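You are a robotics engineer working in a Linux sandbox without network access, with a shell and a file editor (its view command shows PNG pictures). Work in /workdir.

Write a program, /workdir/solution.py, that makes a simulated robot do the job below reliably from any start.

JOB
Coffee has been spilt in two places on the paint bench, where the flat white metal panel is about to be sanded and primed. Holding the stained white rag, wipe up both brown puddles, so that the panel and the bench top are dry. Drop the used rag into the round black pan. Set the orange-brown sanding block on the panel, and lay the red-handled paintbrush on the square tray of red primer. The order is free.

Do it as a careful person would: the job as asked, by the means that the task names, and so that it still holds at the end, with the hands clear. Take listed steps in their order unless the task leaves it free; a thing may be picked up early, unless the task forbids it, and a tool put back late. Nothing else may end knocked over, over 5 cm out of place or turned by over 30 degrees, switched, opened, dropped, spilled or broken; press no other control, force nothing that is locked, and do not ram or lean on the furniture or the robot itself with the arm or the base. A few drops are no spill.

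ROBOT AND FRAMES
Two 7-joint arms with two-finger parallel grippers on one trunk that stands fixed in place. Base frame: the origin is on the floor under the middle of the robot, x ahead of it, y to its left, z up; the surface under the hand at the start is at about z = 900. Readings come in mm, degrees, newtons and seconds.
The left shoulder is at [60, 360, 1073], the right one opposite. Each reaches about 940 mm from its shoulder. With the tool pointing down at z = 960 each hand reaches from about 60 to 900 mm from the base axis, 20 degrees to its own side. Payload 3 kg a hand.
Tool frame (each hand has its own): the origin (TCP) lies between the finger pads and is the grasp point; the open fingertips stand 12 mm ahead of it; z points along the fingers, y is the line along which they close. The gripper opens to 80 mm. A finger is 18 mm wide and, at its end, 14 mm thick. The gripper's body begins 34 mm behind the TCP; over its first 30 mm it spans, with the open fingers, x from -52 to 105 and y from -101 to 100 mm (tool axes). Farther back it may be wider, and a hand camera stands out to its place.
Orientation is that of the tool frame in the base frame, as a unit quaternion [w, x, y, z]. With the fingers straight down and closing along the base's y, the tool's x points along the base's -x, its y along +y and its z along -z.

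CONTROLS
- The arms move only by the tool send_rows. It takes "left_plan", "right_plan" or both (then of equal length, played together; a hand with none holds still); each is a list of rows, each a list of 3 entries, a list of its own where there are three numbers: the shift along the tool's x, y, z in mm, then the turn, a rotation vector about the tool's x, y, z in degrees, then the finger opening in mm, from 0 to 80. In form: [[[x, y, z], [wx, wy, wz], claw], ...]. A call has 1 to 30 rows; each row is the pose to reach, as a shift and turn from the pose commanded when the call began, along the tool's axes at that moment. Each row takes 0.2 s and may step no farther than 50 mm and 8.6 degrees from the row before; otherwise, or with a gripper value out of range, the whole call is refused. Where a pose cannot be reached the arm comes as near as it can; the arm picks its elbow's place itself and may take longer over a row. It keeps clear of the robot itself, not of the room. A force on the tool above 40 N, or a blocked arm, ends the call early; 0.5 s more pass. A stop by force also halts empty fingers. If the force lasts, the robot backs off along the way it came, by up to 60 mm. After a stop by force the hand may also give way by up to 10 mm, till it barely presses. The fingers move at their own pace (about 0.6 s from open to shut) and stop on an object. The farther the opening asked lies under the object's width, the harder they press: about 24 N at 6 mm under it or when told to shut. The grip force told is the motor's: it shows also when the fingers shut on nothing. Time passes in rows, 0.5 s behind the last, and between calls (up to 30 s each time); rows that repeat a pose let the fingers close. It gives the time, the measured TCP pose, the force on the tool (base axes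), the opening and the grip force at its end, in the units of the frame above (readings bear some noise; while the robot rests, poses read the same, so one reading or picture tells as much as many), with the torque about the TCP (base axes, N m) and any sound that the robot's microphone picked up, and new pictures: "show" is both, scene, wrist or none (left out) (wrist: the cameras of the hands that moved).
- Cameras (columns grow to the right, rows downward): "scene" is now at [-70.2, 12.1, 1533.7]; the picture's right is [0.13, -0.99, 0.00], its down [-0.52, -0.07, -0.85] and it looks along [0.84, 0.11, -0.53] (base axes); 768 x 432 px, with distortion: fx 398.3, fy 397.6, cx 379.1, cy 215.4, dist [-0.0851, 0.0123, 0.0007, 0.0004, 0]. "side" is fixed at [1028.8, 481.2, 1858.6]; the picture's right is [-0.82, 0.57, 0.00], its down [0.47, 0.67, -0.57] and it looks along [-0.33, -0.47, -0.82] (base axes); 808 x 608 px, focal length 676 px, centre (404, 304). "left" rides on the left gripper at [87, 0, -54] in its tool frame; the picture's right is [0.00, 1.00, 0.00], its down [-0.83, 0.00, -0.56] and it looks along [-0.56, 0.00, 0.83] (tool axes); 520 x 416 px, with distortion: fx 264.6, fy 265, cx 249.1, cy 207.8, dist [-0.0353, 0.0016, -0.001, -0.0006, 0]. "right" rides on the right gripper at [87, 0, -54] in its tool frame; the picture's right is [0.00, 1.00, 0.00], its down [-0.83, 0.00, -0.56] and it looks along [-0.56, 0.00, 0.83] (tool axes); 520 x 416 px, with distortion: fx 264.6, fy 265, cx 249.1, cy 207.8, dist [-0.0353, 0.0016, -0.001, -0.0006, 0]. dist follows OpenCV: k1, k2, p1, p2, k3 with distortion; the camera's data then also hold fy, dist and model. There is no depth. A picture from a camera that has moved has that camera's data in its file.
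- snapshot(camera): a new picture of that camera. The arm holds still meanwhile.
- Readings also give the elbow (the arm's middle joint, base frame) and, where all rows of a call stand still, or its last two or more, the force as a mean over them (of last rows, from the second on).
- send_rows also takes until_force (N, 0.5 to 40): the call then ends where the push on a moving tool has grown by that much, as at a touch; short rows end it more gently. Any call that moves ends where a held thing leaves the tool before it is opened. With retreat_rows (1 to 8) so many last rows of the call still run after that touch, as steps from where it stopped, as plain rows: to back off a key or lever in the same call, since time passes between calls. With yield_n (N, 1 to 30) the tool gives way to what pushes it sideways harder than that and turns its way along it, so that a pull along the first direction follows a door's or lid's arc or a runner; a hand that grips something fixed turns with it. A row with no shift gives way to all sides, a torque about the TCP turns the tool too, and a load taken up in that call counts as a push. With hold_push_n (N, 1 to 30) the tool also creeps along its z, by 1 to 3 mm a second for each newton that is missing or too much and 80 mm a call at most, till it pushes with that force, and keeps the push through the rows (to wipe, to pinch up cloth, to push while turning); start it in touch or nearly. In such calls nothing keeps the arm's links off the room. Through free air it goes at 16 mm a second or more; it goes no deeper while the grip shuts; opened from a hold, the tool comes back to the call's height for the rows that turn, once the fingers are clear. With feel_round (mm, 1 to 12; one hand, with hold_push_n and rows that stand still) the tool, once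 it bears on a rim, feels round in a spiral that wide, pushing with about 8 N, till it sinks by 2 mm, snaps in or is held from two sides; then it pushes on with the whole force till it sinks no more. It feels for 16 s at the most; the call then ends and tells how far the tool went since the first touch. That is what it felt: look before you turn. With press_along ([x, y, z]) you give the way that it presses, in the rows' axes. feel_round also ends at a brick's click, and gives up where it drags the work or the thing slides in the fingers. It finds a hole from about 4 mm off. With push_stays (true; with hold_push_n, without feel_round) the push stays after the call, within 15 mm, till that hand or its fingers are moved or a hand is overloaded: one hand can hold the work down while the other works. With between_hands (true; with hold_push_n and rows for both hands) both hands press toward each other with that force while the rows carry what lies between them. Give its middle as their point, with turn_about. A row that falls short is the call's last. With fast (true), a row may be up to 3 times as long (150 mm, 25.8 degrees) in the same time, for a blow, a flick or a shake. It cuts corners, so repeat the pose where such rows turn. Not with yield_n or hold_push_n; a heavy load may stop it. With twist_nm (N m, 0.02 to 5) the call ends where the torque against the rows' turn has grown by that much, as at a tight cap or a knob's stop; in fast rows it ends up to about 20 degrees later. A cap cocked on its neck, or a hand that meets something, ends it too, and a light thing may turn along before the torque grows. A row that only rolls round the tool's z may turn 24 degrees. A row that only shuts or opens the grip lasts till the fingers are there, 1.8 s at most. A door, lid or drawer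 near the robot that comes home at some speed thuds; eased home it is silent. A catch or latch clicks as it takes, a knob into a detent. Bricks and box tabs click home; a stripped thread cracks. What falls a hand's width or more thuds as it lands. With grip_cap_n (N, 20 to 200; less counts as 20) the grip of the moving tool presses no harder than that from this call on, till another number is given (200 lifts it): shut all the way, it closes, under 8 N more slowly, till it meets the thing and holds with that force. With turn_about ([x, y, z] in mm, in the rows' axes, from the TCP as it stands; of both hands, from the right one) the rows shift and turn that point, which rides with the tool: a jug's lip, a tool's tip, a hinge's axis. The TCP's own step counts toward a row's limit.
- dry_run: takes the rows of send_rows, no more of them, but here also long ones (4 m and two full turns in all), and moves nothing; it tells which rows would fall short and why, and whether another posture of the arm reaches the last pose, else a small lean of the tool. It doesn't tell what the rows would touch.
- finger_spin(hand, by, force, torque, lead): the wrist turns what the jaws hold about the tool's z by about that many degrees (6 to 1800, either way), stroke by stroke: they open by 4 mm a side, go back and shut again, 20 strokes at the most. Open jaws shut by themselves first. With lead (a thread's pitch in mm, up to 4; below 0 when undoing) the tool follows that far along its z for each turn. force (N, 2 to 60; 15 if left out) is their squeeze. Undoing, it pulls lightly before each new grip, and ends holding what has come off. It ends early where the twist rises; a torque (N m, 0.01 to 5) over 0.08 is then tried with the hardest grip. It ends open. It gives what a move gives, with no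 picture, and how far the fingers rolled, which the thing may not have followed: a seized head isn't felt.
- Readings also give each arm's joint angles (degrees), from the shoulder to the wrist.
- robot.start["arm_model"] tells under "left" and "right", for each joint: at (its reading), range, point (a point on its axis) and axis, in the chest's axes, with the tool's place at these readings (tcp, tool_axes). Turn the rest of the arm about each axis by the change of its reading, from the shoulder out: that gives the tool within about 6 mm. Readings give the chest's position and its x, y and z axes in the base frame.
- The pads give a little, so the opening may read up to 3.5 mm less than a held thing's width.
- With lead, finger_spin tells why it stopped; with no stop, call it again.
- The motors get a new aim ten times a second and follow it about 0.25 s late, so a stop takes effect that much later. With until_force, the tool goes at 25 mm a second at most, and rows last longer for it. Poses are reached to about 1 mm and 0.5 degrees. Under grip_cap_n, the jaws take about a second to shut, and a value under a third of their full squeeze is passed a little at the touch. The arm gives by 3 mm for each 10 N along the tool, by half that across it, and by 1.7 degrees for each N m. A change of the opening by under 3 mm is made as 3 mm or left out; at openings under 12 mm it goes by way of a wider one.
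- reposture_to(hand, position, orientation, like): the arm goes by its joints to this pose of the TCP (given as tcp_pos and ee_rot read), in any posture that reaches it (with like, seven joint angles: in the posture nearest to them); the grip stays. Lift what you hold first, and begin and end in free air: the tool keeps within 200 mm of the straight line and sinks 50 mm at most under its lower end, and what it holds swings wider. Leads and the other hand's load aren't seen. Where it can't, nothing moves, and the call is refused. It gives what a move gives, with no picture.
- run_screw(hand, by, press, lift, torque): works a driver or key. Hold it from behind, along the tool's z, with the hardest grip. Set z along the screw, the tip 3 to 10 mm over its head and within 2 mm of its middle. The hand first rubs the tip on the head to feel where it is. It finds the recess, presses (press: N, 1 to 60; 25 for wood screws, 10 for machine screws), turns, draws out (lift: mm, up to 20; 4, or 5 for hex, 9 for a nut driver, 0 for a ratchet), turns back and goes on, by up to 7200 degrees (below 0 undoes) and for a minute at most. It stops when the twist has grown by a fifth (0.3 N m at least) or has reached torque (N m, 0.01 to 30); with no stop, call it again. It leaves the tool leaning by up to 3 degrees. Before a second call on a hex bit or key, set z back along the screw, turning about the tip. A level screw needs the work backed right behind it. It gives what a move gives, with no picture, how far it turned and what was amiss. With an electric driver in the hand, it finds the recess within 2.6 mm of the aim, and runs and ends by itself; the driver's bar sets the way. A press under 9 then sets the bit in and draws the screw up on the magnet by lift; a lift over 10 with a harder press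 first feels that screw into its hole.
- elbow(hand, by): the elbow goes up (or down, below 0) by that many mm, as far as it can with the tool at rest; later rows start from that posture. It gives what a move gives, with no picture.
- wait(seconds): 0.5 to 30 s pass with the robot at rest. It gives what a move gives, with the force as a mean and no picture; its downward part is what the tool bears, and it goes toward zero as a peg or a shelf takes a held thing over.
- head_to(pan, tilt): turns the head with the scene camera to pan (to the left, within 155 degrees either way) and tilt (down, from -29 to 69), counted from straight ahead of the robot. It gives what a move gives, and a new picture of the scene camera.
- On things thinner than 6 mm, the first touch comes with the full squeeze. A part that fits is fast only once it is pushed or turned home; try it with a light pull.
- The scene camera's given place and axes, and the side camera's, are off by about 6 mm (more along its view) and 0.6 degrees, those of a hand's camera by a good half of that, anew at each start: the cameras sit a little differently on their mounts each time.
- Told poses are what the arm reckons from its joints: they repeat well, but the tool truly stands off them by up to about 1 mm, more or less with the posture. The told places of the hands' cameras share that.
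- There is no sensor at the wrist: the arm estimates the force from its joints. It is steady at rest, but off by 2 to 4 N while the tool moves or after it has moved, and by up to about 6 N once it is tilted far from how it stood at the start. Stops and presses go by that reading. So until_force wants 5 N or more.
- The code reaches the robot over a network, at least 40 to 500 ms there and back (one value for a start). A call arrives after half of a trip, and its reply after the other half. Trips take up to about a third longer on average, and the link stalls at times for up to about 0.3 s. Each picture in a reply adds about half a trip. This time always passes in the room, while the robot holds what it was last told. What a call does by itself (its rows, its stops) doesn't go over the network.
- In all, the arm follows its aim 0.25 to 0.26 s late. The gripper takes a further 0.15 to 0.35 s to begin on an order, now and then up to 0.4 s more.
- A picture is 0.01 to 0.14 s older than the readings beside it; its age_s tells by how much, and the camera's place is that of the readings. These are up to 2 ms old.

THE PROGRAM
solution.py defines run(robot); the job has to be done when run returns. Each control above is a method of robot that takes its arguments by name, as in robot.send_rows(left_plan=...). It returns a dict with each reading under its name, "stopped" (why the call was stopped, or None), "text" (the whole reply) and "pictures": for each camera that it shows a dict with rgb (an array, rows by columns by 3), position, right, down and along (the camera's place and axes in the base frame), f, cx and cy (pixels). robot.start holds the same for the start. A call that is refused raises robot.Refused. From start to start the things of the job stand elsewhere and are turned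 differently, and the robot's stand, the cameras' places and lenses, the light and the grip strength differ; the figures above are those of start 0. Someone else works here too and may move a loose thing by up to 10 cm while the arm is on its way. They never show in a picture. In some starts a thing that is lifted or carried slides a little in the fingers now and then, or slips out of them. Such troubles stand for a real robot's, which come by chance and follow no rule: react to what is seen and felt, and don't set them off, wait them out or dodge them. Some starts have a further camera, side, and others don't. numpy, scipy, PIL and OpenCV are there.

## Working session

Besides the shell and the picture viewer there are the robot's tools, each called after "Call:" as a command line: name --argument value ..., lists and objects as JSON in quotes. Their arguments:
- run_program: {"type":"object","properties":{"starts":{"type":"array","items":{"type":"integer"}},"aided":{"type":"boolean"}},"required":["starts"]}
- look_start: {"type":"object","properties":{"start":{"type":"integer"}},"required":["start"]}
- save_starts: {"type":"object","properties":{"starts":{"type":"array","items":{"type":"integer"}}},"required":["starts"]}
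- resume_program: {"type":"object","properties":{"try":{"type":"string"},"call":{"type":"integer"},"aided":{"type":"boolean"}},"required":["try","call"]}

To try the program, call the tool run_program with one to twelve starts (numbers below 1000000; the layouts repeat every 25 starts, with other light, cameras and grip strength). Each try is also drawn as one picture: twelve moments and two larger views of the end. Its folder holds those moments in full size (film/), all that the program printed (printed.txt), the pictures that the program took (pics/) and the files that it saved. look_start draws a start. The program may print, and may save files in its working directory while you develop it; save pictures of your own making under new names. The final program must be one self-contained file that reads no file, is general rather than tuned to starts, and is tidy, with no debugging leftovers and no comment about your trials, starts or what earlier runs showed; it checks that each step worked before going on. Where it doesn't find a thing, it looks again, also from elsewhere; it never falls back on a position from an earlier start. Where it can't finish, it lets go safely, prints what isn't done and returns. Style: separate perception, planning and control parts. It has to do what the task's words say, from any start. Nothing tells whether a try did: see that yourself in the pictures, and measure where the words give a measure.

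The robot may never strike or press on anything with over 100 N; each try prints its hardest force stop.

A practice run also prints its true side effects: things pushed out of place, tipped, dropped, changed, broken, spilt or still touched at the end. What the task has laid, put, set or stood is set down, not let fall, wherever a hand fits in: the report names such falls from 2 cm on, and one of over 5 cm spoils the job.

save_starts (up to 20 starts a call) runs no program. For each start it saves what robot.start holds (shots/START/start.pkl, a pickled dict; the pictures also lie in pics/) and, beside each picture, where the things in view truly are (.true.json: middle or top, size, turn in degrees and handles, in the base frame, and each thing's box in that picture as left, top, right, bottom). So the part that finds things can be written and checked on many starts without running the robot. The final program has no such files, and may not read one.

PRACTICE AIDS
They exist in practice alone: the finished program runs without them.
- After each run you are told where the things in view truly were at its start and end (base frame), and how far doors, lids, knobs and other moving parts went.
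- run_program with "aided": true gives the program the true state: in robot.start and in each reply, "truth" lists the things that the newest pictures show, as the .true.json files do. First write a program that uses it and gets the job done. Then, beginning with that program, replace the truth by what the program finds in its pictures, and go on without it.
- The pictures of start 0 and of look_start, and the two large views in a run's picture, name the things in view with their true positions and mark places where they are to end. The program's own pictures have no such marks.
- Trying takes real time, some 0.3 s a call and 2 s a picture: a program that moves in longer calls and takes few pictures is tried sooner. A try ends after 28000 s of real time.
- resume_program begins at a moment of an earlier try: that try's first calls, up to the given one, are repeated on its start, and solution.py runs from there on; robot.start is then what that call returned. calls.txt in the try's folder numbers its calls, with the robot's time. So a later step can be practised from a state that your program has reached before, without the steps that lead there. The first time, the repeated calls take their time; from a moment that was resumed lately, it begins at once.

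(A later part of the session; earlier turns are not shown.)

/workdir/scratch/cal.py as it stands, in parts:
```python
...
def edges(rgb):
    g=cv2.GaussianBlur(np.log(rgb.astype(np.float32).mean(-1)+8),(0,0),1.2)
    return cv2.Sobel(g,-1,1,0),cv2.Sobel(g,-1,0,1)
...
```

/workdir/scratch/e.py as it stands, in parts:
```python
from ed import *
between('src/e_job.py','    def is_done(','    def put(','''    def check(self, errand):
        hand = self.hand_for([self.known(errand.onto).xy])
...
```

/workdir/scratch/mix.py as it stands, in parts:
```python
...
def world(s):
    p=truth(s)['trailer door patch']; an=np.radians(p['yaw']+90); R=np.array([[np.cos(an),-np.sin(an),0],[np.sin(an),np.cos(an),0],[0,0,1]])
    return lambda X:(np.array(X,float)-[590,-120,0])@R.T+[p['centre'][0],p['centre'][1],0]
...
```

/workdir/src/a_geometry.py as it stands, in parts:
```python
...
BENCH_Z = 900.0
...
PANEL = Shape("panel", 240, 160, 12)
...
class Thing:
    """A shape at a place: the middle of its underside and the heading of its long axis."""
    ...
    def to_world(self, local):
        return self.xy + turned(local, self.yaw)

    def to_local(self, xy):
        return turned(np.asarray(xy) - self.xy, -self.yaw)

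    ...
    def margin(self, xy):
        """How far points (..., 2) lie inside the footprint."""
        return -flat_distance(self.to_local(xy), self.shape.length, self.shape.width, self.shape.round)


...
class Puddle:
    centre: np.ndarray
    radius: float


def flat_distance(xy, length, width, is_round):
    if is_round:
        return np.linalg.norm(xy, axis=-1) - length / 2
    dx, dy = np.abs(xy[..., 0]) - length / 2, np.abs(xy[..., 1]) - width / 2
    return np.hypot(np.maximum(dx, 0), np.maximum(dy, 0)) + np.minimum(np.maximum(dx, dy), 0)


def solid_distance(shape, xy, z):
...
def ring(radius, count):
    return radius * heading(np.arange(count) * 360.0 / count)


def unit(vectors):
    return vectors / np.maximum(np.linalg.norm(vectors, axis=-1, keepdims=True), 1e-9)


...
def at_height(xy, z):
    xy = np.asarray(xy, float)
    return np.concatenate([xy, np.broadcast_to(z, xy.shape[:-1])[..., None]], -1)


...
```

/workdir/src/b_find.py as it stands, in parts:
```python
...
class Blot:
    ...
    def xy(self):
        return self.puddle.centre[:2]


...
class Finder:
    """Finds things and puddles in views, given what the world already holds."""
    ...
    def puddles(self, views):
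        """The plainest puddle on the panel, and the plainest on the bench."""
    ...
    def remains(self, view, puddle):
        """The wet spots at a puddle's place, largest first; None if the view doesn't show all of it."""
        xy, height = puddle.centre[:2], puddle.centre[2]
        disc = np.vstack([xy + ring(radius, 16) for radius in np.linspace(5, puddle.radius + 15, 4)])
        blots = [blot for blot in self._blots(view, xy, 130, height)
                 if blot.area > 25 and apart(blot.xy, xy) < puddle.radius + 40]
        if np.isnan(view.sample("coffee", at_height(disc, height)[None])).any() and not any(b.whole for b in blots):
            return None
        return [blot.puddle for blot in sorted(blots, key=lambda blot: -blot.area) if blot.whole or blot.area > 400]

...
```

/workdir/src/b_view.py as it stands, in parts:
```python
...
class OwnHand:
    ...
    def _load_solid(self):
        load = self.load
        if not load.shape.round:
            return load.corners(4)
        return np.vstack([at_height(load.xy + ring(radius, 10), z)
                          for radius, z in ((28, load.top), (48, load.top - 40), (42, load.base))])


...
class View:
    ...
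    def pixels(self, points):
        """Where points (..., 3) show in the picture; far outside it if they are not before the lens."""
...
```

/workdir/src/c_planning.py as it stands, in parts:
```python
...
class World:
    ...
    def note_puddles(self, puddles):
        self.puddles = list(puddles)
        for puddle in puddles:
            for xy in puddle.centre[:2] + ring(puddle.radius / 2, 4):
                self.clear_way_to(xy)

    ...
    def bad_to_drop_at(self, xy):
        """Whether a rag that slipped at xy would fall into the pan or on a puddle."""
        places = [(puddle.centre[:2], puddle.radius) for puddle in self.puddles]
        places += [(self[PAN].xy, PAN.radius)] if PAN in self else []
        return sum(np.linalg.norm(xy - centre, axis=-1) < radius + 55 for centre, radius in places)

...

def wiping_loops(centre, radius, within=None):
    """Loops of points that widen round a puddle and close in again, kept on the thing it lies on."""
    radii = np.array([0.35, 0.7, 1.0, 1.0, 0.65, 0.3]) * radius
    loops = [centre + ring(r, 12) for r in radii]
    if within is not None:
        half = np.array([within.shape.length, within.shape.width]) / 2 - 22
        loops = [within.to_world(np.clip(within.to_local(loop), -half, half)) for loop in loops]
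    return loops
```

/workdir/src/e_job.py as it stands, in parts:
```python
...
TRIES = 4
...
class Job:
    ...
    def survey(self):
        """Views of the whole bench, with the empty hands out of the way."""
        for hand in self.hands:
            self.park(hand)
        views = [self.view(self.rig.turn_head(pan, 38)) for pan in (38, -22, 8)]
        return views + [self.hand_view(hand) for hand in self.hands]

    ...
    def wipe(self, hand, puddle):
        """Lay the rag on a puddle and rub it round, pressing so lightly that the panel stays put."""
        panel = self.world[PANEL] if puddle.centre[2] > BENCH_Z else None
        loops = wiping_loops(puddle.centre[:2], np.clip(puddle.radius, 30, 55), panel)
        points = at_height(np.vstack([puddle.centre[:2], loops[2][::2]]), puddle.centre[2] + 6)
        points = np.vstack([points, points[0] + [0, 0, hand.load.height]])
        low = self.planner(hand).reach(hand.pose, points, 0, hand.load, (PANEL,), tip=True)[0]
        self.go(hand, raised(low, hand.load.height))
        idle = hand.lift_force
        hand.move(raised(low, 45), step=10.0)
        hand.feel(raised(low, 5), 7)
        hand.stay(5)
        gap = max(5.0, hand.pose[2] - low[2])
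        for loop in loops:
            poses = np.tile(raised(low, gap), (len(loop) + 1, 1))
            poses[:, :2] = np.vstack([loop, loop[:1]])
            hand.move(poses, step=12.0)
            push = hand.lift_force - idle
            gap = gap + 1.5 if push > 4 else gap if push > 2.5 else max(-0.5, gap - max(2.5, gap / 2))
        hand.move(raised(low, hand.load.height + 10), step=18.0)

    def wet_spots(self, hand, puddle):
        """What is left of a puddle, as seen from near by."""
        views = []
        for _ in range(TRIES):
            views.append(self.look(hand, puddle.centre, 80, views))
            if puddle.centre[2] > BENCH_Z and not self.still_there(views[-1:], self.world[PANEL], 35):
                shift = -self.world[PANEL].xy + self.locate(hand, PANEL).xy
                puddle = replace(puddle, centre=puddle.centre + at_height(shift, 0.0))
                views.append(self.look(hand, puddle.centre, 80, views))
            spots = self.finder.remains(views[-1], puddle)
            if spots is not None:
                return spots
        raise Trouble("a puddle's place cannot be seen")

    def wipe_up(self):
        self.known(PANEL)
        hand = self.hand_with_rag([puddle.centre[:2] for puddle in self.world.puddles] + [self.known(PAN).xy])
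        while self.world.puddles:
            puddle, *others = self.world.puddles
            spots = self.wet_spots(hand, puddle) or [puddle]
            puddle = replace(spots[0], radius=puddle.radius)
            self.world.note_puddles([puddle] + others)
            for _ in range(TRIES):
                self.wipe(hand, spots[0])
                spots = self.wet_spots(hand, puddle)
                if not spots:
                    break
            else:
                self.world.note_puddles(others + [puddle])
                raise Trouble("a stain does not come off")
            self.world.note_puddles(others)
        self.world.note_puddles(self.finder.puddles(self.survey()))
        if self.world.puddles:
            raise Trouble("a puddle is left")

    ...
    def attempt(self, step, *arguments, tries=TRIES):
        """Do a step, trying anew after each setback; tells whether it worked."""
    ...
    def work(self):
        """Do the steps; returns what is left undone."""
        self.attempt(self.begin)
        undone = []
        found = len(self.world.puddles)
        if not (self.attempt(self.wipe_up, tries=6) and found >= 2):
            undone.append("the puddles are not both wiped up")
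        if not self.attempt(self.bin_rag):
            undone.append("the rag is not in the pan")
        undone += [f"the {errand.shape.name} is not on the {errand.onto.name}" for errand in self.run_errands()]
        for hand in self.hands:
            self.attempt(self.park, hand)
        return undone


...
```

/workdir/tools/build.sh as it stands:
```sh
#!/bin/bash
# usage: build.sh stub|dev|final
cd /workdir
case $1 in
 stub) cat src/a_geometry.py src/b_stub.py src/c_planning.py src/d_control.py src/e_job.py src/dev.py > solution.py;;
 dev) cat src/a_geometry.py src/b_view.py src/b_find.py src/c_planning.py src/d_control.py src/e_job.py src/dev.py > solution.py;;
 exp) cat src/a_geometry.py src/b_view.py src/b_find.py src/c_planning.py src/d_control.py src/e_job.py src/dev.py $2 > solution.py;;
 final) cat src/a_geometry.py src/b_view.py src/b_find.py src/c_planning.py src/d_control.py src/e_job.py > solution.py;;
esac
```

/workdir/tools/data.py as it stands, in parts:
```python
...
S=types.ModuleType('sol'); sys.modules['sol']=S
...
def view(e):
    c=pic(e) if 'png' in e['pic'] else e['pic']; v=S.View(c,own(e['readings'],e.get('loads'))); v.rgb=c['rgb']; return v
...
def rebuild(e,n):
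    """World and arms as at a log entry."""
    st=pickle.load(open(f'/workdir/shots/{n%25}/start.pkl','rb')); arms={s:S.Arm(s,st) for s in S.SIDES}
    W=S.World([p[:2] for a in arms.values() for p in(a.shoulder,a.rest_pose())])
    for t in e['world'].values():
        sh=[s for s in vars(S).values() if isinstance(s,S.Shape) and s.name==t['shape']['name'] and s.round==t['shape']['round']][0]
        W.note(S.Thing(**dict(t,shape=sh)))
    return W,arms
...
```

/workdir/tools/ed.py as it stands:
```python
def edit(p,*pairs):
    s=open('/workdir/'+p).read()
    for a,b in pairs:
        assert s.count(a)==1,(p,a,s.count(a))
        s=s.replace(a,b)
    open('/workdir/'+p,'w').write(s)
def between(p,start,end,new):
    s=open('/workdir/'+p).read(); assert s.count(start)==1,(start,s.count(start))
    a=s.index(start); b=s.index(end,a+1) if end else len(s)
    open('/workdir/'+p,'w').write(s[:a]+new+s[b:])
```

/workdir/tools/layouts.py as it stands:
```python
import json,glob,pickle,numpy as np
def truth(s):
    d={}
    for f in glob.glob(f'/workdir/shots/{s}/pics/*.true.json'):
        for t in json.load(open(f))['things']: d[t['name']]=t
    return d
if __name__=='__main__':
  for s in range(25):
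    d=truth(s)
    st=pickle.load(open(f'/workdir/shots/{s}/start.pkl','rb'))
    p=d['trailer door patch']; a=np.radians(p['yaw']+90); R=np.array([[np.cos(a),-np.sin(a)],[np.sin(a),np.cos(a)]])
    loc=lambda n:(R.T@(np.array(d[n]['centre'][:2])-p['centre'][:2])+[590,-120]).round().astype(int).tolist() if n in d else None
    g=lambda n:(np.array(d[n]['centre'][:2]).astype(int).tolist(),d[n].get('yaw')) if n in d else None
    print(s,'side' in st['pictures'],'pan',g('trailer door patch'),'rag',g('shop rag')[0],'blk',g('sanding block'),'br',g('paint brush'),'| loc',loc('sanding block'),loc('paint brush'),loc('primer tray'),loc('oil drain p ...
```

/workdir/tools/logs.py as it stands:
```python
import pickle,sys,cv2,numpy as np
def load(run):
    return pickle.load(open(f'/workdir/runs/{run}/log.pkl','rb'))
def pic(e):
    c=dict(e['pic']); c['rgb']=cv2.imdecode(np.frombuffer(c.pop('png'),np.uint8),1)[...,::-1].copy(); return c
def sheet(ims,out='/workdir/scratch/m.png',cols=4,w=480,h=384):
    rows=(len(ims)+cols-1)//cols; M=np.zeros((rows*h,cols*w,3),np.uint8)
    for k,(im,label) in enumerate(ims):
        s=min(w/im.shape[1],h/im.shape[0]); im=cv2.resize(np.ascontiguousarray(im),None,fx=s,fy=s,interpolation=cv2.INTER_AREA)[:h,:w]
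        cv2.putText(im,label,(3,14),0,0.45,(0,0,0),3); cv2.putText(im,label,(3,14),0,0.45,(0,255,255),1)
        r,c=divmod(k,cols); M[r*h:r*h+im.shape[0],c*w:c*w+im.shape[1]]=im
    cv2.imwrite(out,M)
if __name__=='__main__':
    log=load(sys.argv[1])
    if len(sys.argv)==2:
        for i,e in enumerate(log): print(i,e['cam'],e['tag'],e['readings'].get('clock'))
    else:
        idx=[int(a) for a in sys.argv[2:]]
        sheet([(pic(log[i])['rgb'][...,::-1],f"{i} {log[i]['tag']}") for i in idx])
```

```bash
cd /workdir && python3 tools/logs.py 023_start1015 11 12 14 16 17 18 19 20 22 24 25 26 27 39 40 56; cat tools/trace.py; sed -n 1,400p runs/023_start1015/calls.txt | cut -c1-170 | sed -n '14,30p;75,112p'
```

```text
import sys; sys.path.insert(0,'/workdir/tools')
from data import *
np.set_printoptions(precision=0,suppress=True,linewidth=200)
run,name=sys.argv[1],sys.argv[2]; key=[k for k in NAMES if name in k][0]
log=load(run)
for i,e in enumerate(log):
    if len(sys.argv)>3 and not int(sys.argv[3])<=i<=int(sys.argv[4]): continue
    t=e['truths'].get(NAMES[key]); w=log[min(i+1,len(log)-1)]['world'].get(key); cam=e['cam'] if e['cam'] in('left','right') else 'left'
    print(i,e['cam'],e['tag'][-42:],e['readings'].get('clock'),'tcp',np.array(e['readings'][cam+'_tcp_pos']),'true',t and (np.array(t['centre']),t.get('yaw')),'*' if NAMES[key] in e['now'] else '','-> believed',w and (w['xy'],round(w['yaw'])))
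14 38.3 s snapshot
15 40.0 s send_rows
16 43.2 s send_rows
17 43.3 s snapshot
18 44.5 s send_rows
19 46.2 s send_rows
20 47.4 s send_rows
21 54.5 s send_rows
22 56.3 s send_rows
23 57.3 s send_rows
24 58.8 s send_rows
25 61.0 s send_rows
26 65.1 s send_rows
27 65.3 s snapshot
28 70.3 s send_rows
29 70.5 s snapshot
30 74.5 s send_rows
75 209.9 s head_to
76 210.1 s snapshot
77 210.4 s snapshot
78 213.0 s send_rows
79 218.3 s send_rows
80 218.4 s snapshot
81 222.3 s send_rows
82 224.7 s send_rows
83 226.9 s send_rows
84 228.6 s send_rows
85 232.4 s send_rows
86 238.6 s send_rows
87 244.9 s send_rows
88 250.9 s send_rows
89 257.1 s send_rows
90 261.0 s send_rows
91 263.4 s send_rows
92 267.2 s send_rows
93 267.4 s snapshot
94 269.1 s head_to
95 271.0 s head_to
96 272.6 s head_to
97 272.9 s snapshot
98 273.1 s snapshot
99 278.0 s send_rows
100 278.1 s snapshot
101 281.9 s send_rows
102 282.1 s snapshot
103 285.9 s send_rows
104 288.3 s send_rows
105 291.0 s send_rows
106 291.2 s snapshot
107 293.7 s send_rows
108 293.8 s snapshot
109 301.0 s send_rows
110 305.0 s send_rows
111 312.0 s send_rows
112 315.1 s send_rows
```

View /workdir/scratch/m.png

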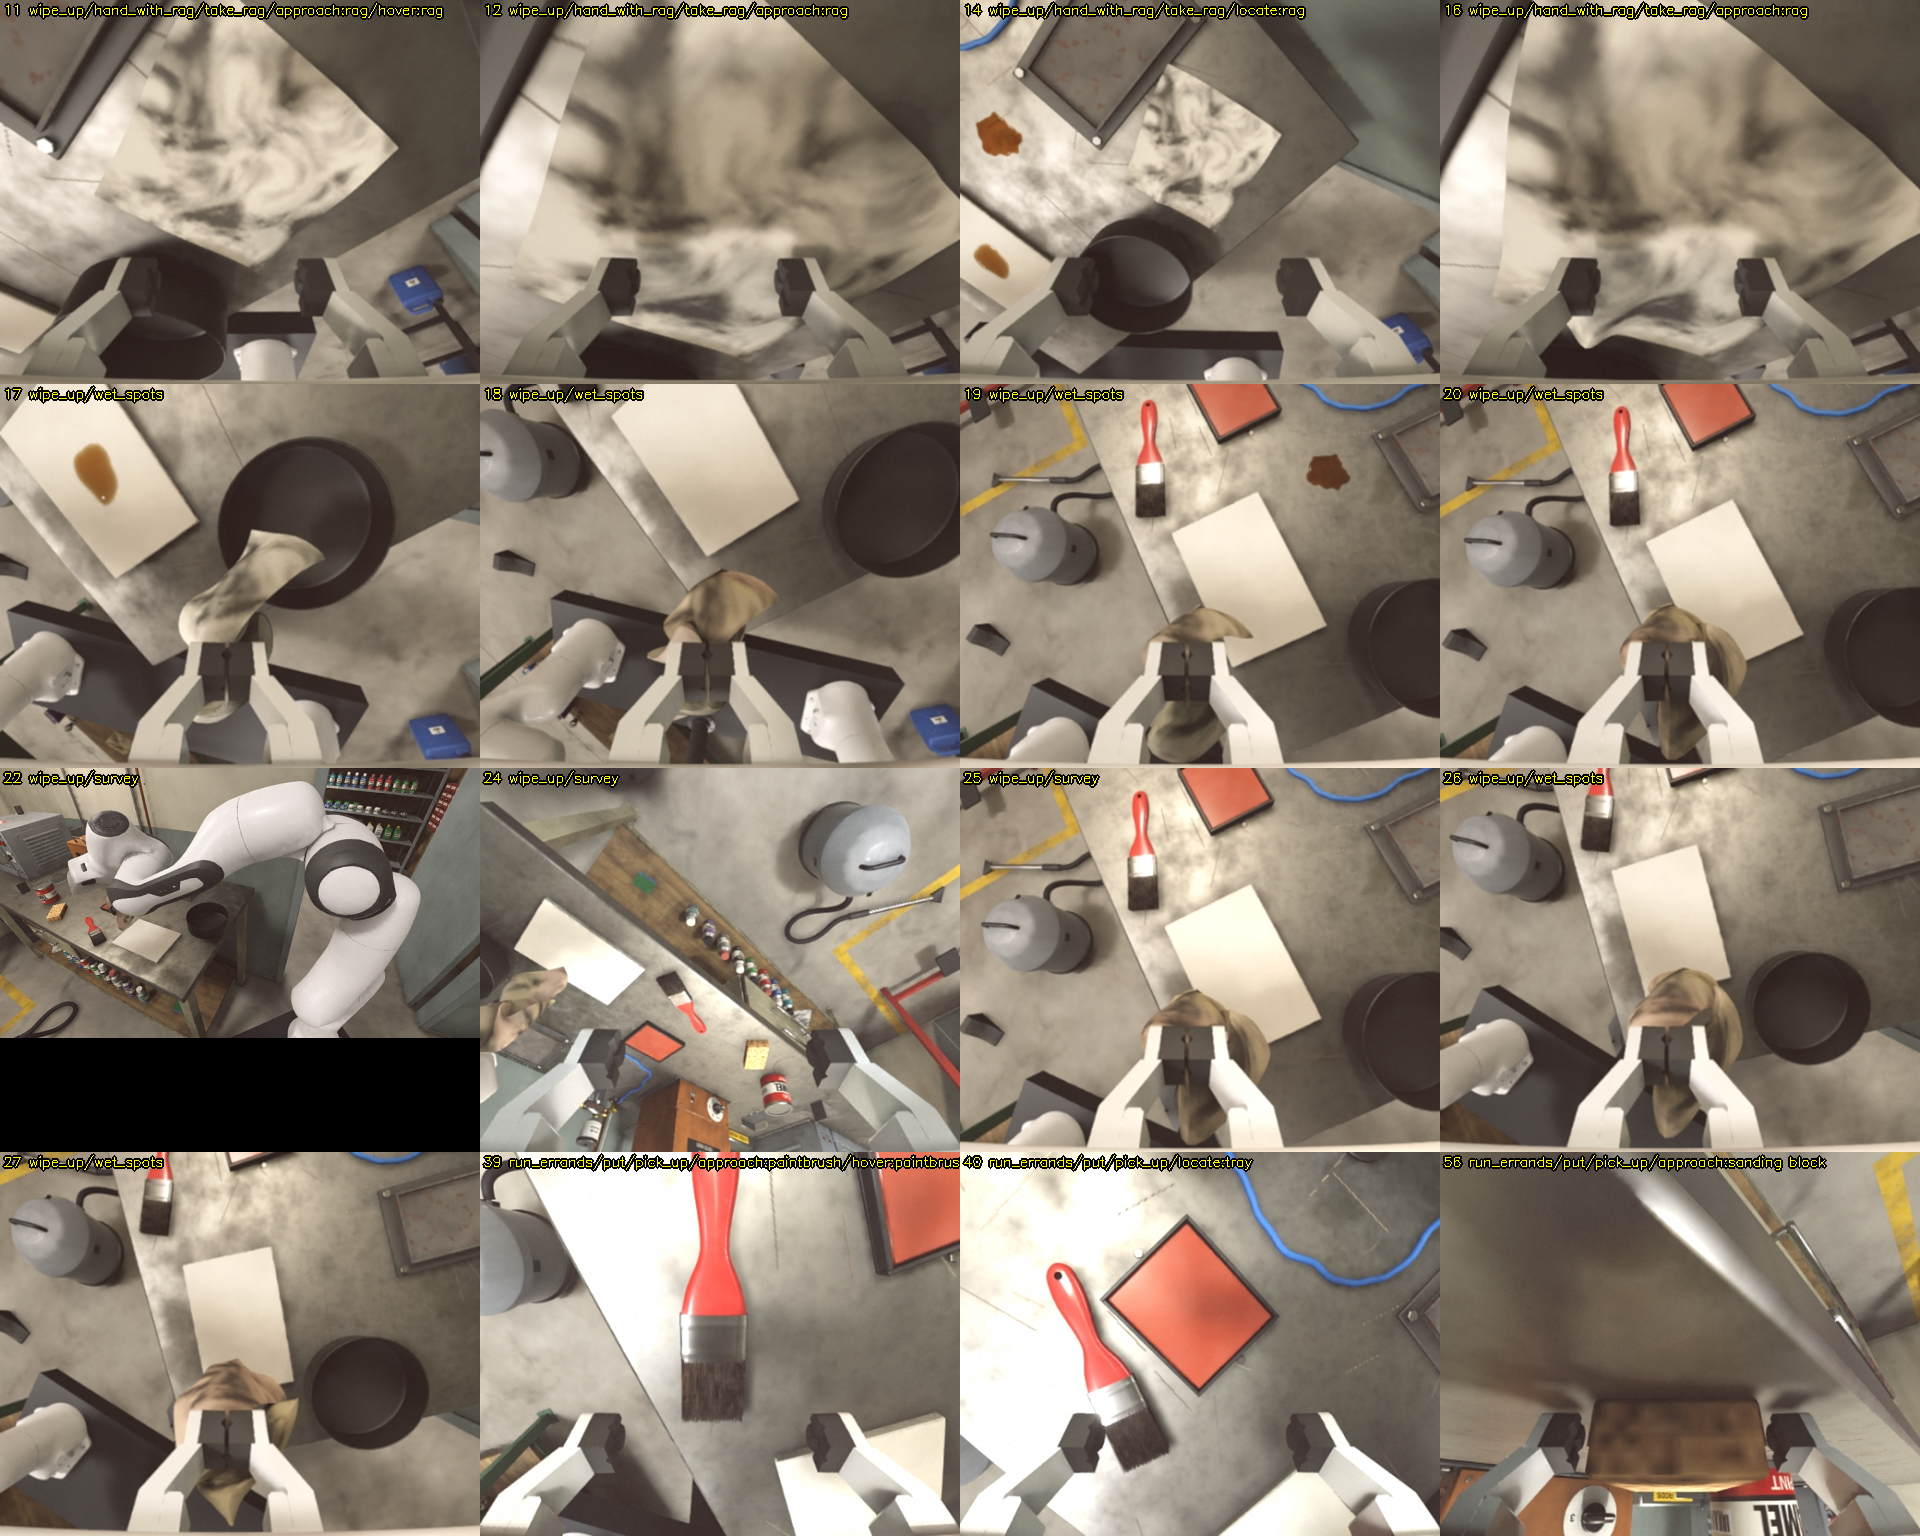

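```bash
cd /workdir && cat > scratch/dbg.py <<'E'
import sys; sys.path.insert(0,'/workdir/tools')
from data import *
np.set_printoptions(precision=0,suppress=True,linewidth=200)
SH=[[60,360],[60,-360]]
log=load('023_start1015'); W,_=rebuild(log[25],1015); F=S.Finder(W,SH); ims=[]
for i in range(21,27):
    v=view(log[i]); ps=F.puddles([v]); print(i,ps)
    im=v.rgb[...,::-1].copy(); im[np.isnan(v.layers['light'])]//=2
    for p in ps: cv2.polylines(im,[np.rint(v.pixels(S.at_height(p.centre[:2]+S.ring(p.radius,20),p.centre[2]))).astype(np.int32)],True,(0,255,0),1)
    ims.append((im,str(i)))
print(F.puddles([view(e) for e in log[21:26]]), W[S.PANEL])
sheet(ims,cols=3,w=640,h=480)
E
python3 scratch/dbg.py
```

```text
21 [Puddle(centre=array([710., 176., 900.]), radius=np.float64(41.68659453017215))]
22 []
23 [Puddle(centre=array([701., 190., 900.]), radius=np.float64(39.60796508831993))]
24 []
25 []
26 []
[Puddle(centre=array([710., 176., 900.]), radius=np.float64(41.68659453017215))] Thing(shape=Shape(name='panel', length=240, width=160, height=12, round=False, extras=()), xy=array([574.,  98.]), yaw=45.23270297918236, base=900.0)
```

View /workdir/scratch/m.png

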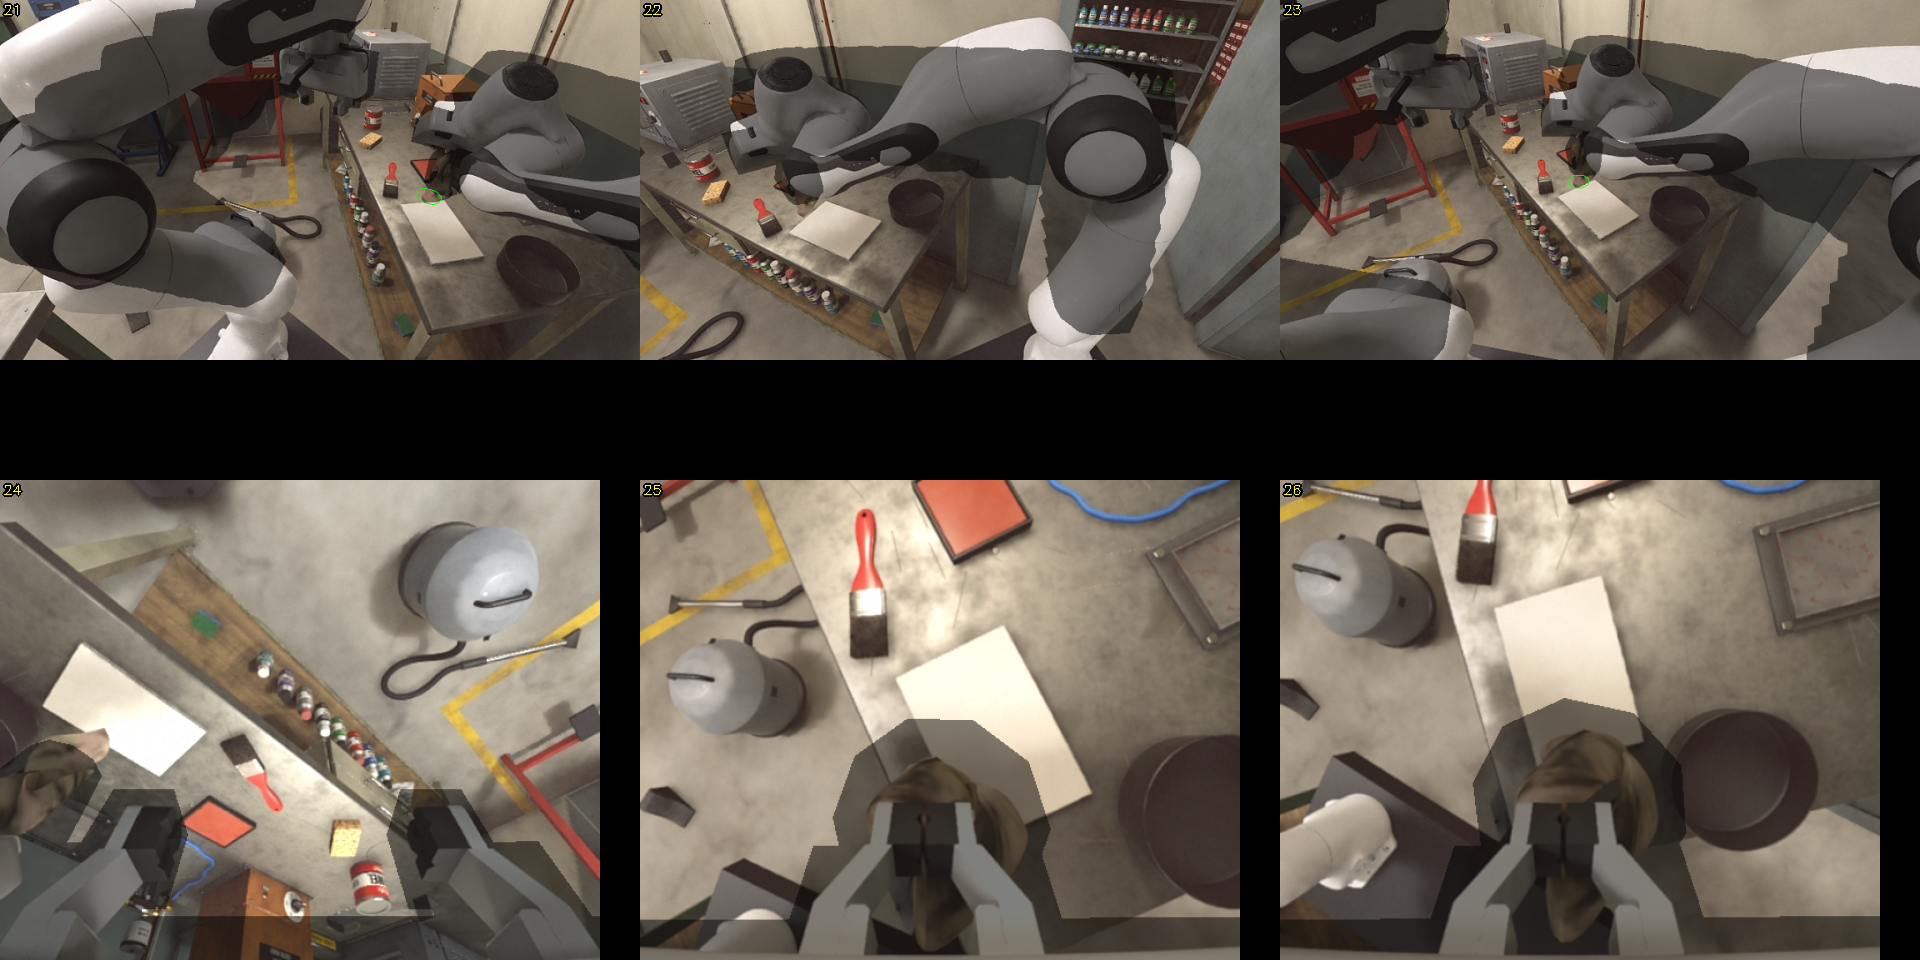

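```bash
cd /workdir && PYTHONPATH=tools python3 - <<'E'
from ed import *
edit('src/b_view.py',("""        return np.vstack([at_height(load.xy + ring(radius, 10), z)
                          for radius, z in ((28, load.top), (48, load.top - 40), (42, load.base))])
""","""        drape = (28, load.top), (48, load.top - 40), (42, load.base), (25, load.base - 40)
        return np.vstack([at_height(load.xy + ring(radius, 10), z) for radius, z in drape])
"""))
between('src/c_planning.py','def wiping_loops',None,'''def wiping_loops(puddle, panel):
    """Loops of points that widen round a puddle and close in again, and keep off the panel's edges."""
    radii = np.array([0.35, 0.7, 1.0, 1.0, 0.65, 0.3]) * np.clip(puddle.radius, 30, 55)
    loops = np.array([puddle.xy + ring(radius, 12) for radius in radii])
    half = np.array([PANEL.length, PANEL.width]) / 2

    def on_panel(xy, inset):
        return panel.to_world(np.clip(panel.to_local(xy), inset - half, half - inset))

    if puddle.on_panel:
        return on_panel(loops, 22)
    return loops + np.maximum(panel.margin(loops) + 40, 0)[..., None] * unit(puddle.xy - on_panel(puddle.xy, 10))
''')
edit('src/a_geometry.py',("""    centre: np.ndarray
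    radius: float
""","""    centre: np.ndarray
    radius: float

    @property
    def xy(self):
        return self.centre[:2]

    @property
    def on_panel(self):
        return self.centre[2] > BENCH_Z
"""))
edit('src/c_planning.py',("for xy in puddle.centre[:2] + ring","for xy in puddle.xy + ring"),("[(puddle.centre[:2], puddle.radius)","[(puddle.xy, puddle.radius)"))
edit('src/b_find.py',("return self.puddle.centre[:2]","return self.puddle.xy"),("xy, height = puddle.centre[:2], puddle.centre[2]","xy, height = puddle.xy, puddle.centre[2]"))
edit('src/e_job.py',("""        panel = self.world[PANEL] if puddle.centre[2] > BENCH_Z else None
        loops = wiping_loops(puddle.centre[:2], np.clip(puddle.radius, 30, 55), panel)
        points = at_height(np.vstack([puddle.centre[:2], loops[2][::2]]), puddle.centre[2] + 6)
""","""        loops = wiping_loops(puddle, self.world[PANEL])
        points = at_height(np.vstack([loops[0].mean(0), loops[2][::2]]), puddle.centre[2] + 6)
"""),("if puddle.centre[2] > BENCH_Z and not","if puddle.on_panel and not"),("[puddle.centre[:2] for puddle in self.world.puddles]","[puddle.xy for puddle in self.world.puddles]"),
("""        self.world.note_puddles(self.finder.puddles(self.survey()))
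        if self.world.puddles:""","""        suspects = self.finder.puddles(self.survey())
        self.world.note_puddles([puddle for puddle in suspects if self.wet_spots(hand, puddle)])
        if self.world.puddles:"""),("self.attempt(self.wipe_up, tries=6)","self.attempt(self.wipe_up, tries=2 * TRIES)"))
E
grep -n "centre\[:2\]" src/[a-e]_*.py | grep -v stub; python3 - <<'E'
import sys; sys.path.insert(0,'/workdir/tools')
from data import *
p=S.Thing(S.PANEL,np.array([574.,98]),45.)
for c in ([710,176,900],[790,20,900],[574,98,912],[640,170,912]):
    L=S.wiping_loops(S.Puddle(np.array(c,float),42),p); print(c,L.shape,p.margin(L).min().round(),p.margin(L).max().round(),L[0].mean(0).round())
E
cat src/exp7.py; for r in 1015 1054 1032 1001 1026 1048; do python3 - <<E
import sys; sys.path.insert(0,'/workdir/tools')
from data import *
print($r,[ (e['tag'].split('/')[-1],e['readings']['clock']) for e in load('023_start$r') if 'wet_spots' in e['tag']])
E
done
```

```text
src/a_geometry.py:106:        return self.centre[:2]
[710, 176, 900] (6, 12, 2) -72.0 -40.0 [717. 183.]
[790, 20, 900] (6, 12, 2) -168.0 -87.0 [790.  20.]
[574, 98, 912] (6, 12, 2) 39.0 77.0 [574.  98.]
[640, 170, 912] (6, 12, 2) 22.0 63.0 [637. 167.]


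def meddle(job):
    rng = np.random.default_rng(int(job.rig.robot.start['pictures']['left']['rgb'].sum()))
    budget = {'rag': rng.choice([rng.integers(3, 50), rng.integers(50, 330)]), 'sanding block': rng.integers(3, 26), 'paintbrush': rng.integers(3, 22)}
    print('budget', budget)
    for hand in job.hands:
        def send(poses, hand=hand, plain=hand._send, **options):
            name = hand.load and hand.load.shape.name
            if name in budget and not options:
                if budget[name] < len(poses):
                    plain(poses[:budget.pop(name) + 1])
                    hand.grip(25 if name == 'rag' else 80, rows=3)
                    print('  [DROP]', name, job.rig.readings['clock'], hand.pose)
                    hand.slipped = True
                    return 'the held thing left the tool'
                budget[name] -= len(poses)
            return plain(poses, **options)
        hand._send = send
1015 [('wet_spots', 102.9), ('wet_spots', 150.9), ('wet_spots', 154.9), ('wet_spots', 204.5), ('wet_spots', 218.3), ('wet_spots', 267.2)]
1054 [('wet_spots', 57.8), ('wet_spots', 106.3), ('wet_spots', 117.1), ('wet_spots', 166.9)]
1032 [('wet_spots', 101.5), ('wet_spots', 150.6), ('wet_spots', 158.9), ('wet_spots', 207.8)]
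1001 [('wet_spots', 69.0), ('wet_spots', 118.7), ('wet_spots', 122.4), ('wet_spots', 173.7)]
1026 [('wet_spots', 61.4), ('wet_spots', 109.3), ('wet_spots', 112.5), ('wet_spots', 161.9)]
1048 [('wet_spots', 64.9), ('wet_spots', 113.7), ('wet_spots', 120.1), ('wet_spots', 168.9)]
```

```bash
cd /workdir && tools/build.sh exp src/exp7.py && python3 -c "import ast;ast.parse(open('solution.py').read())"
```

```text
(no output)
```

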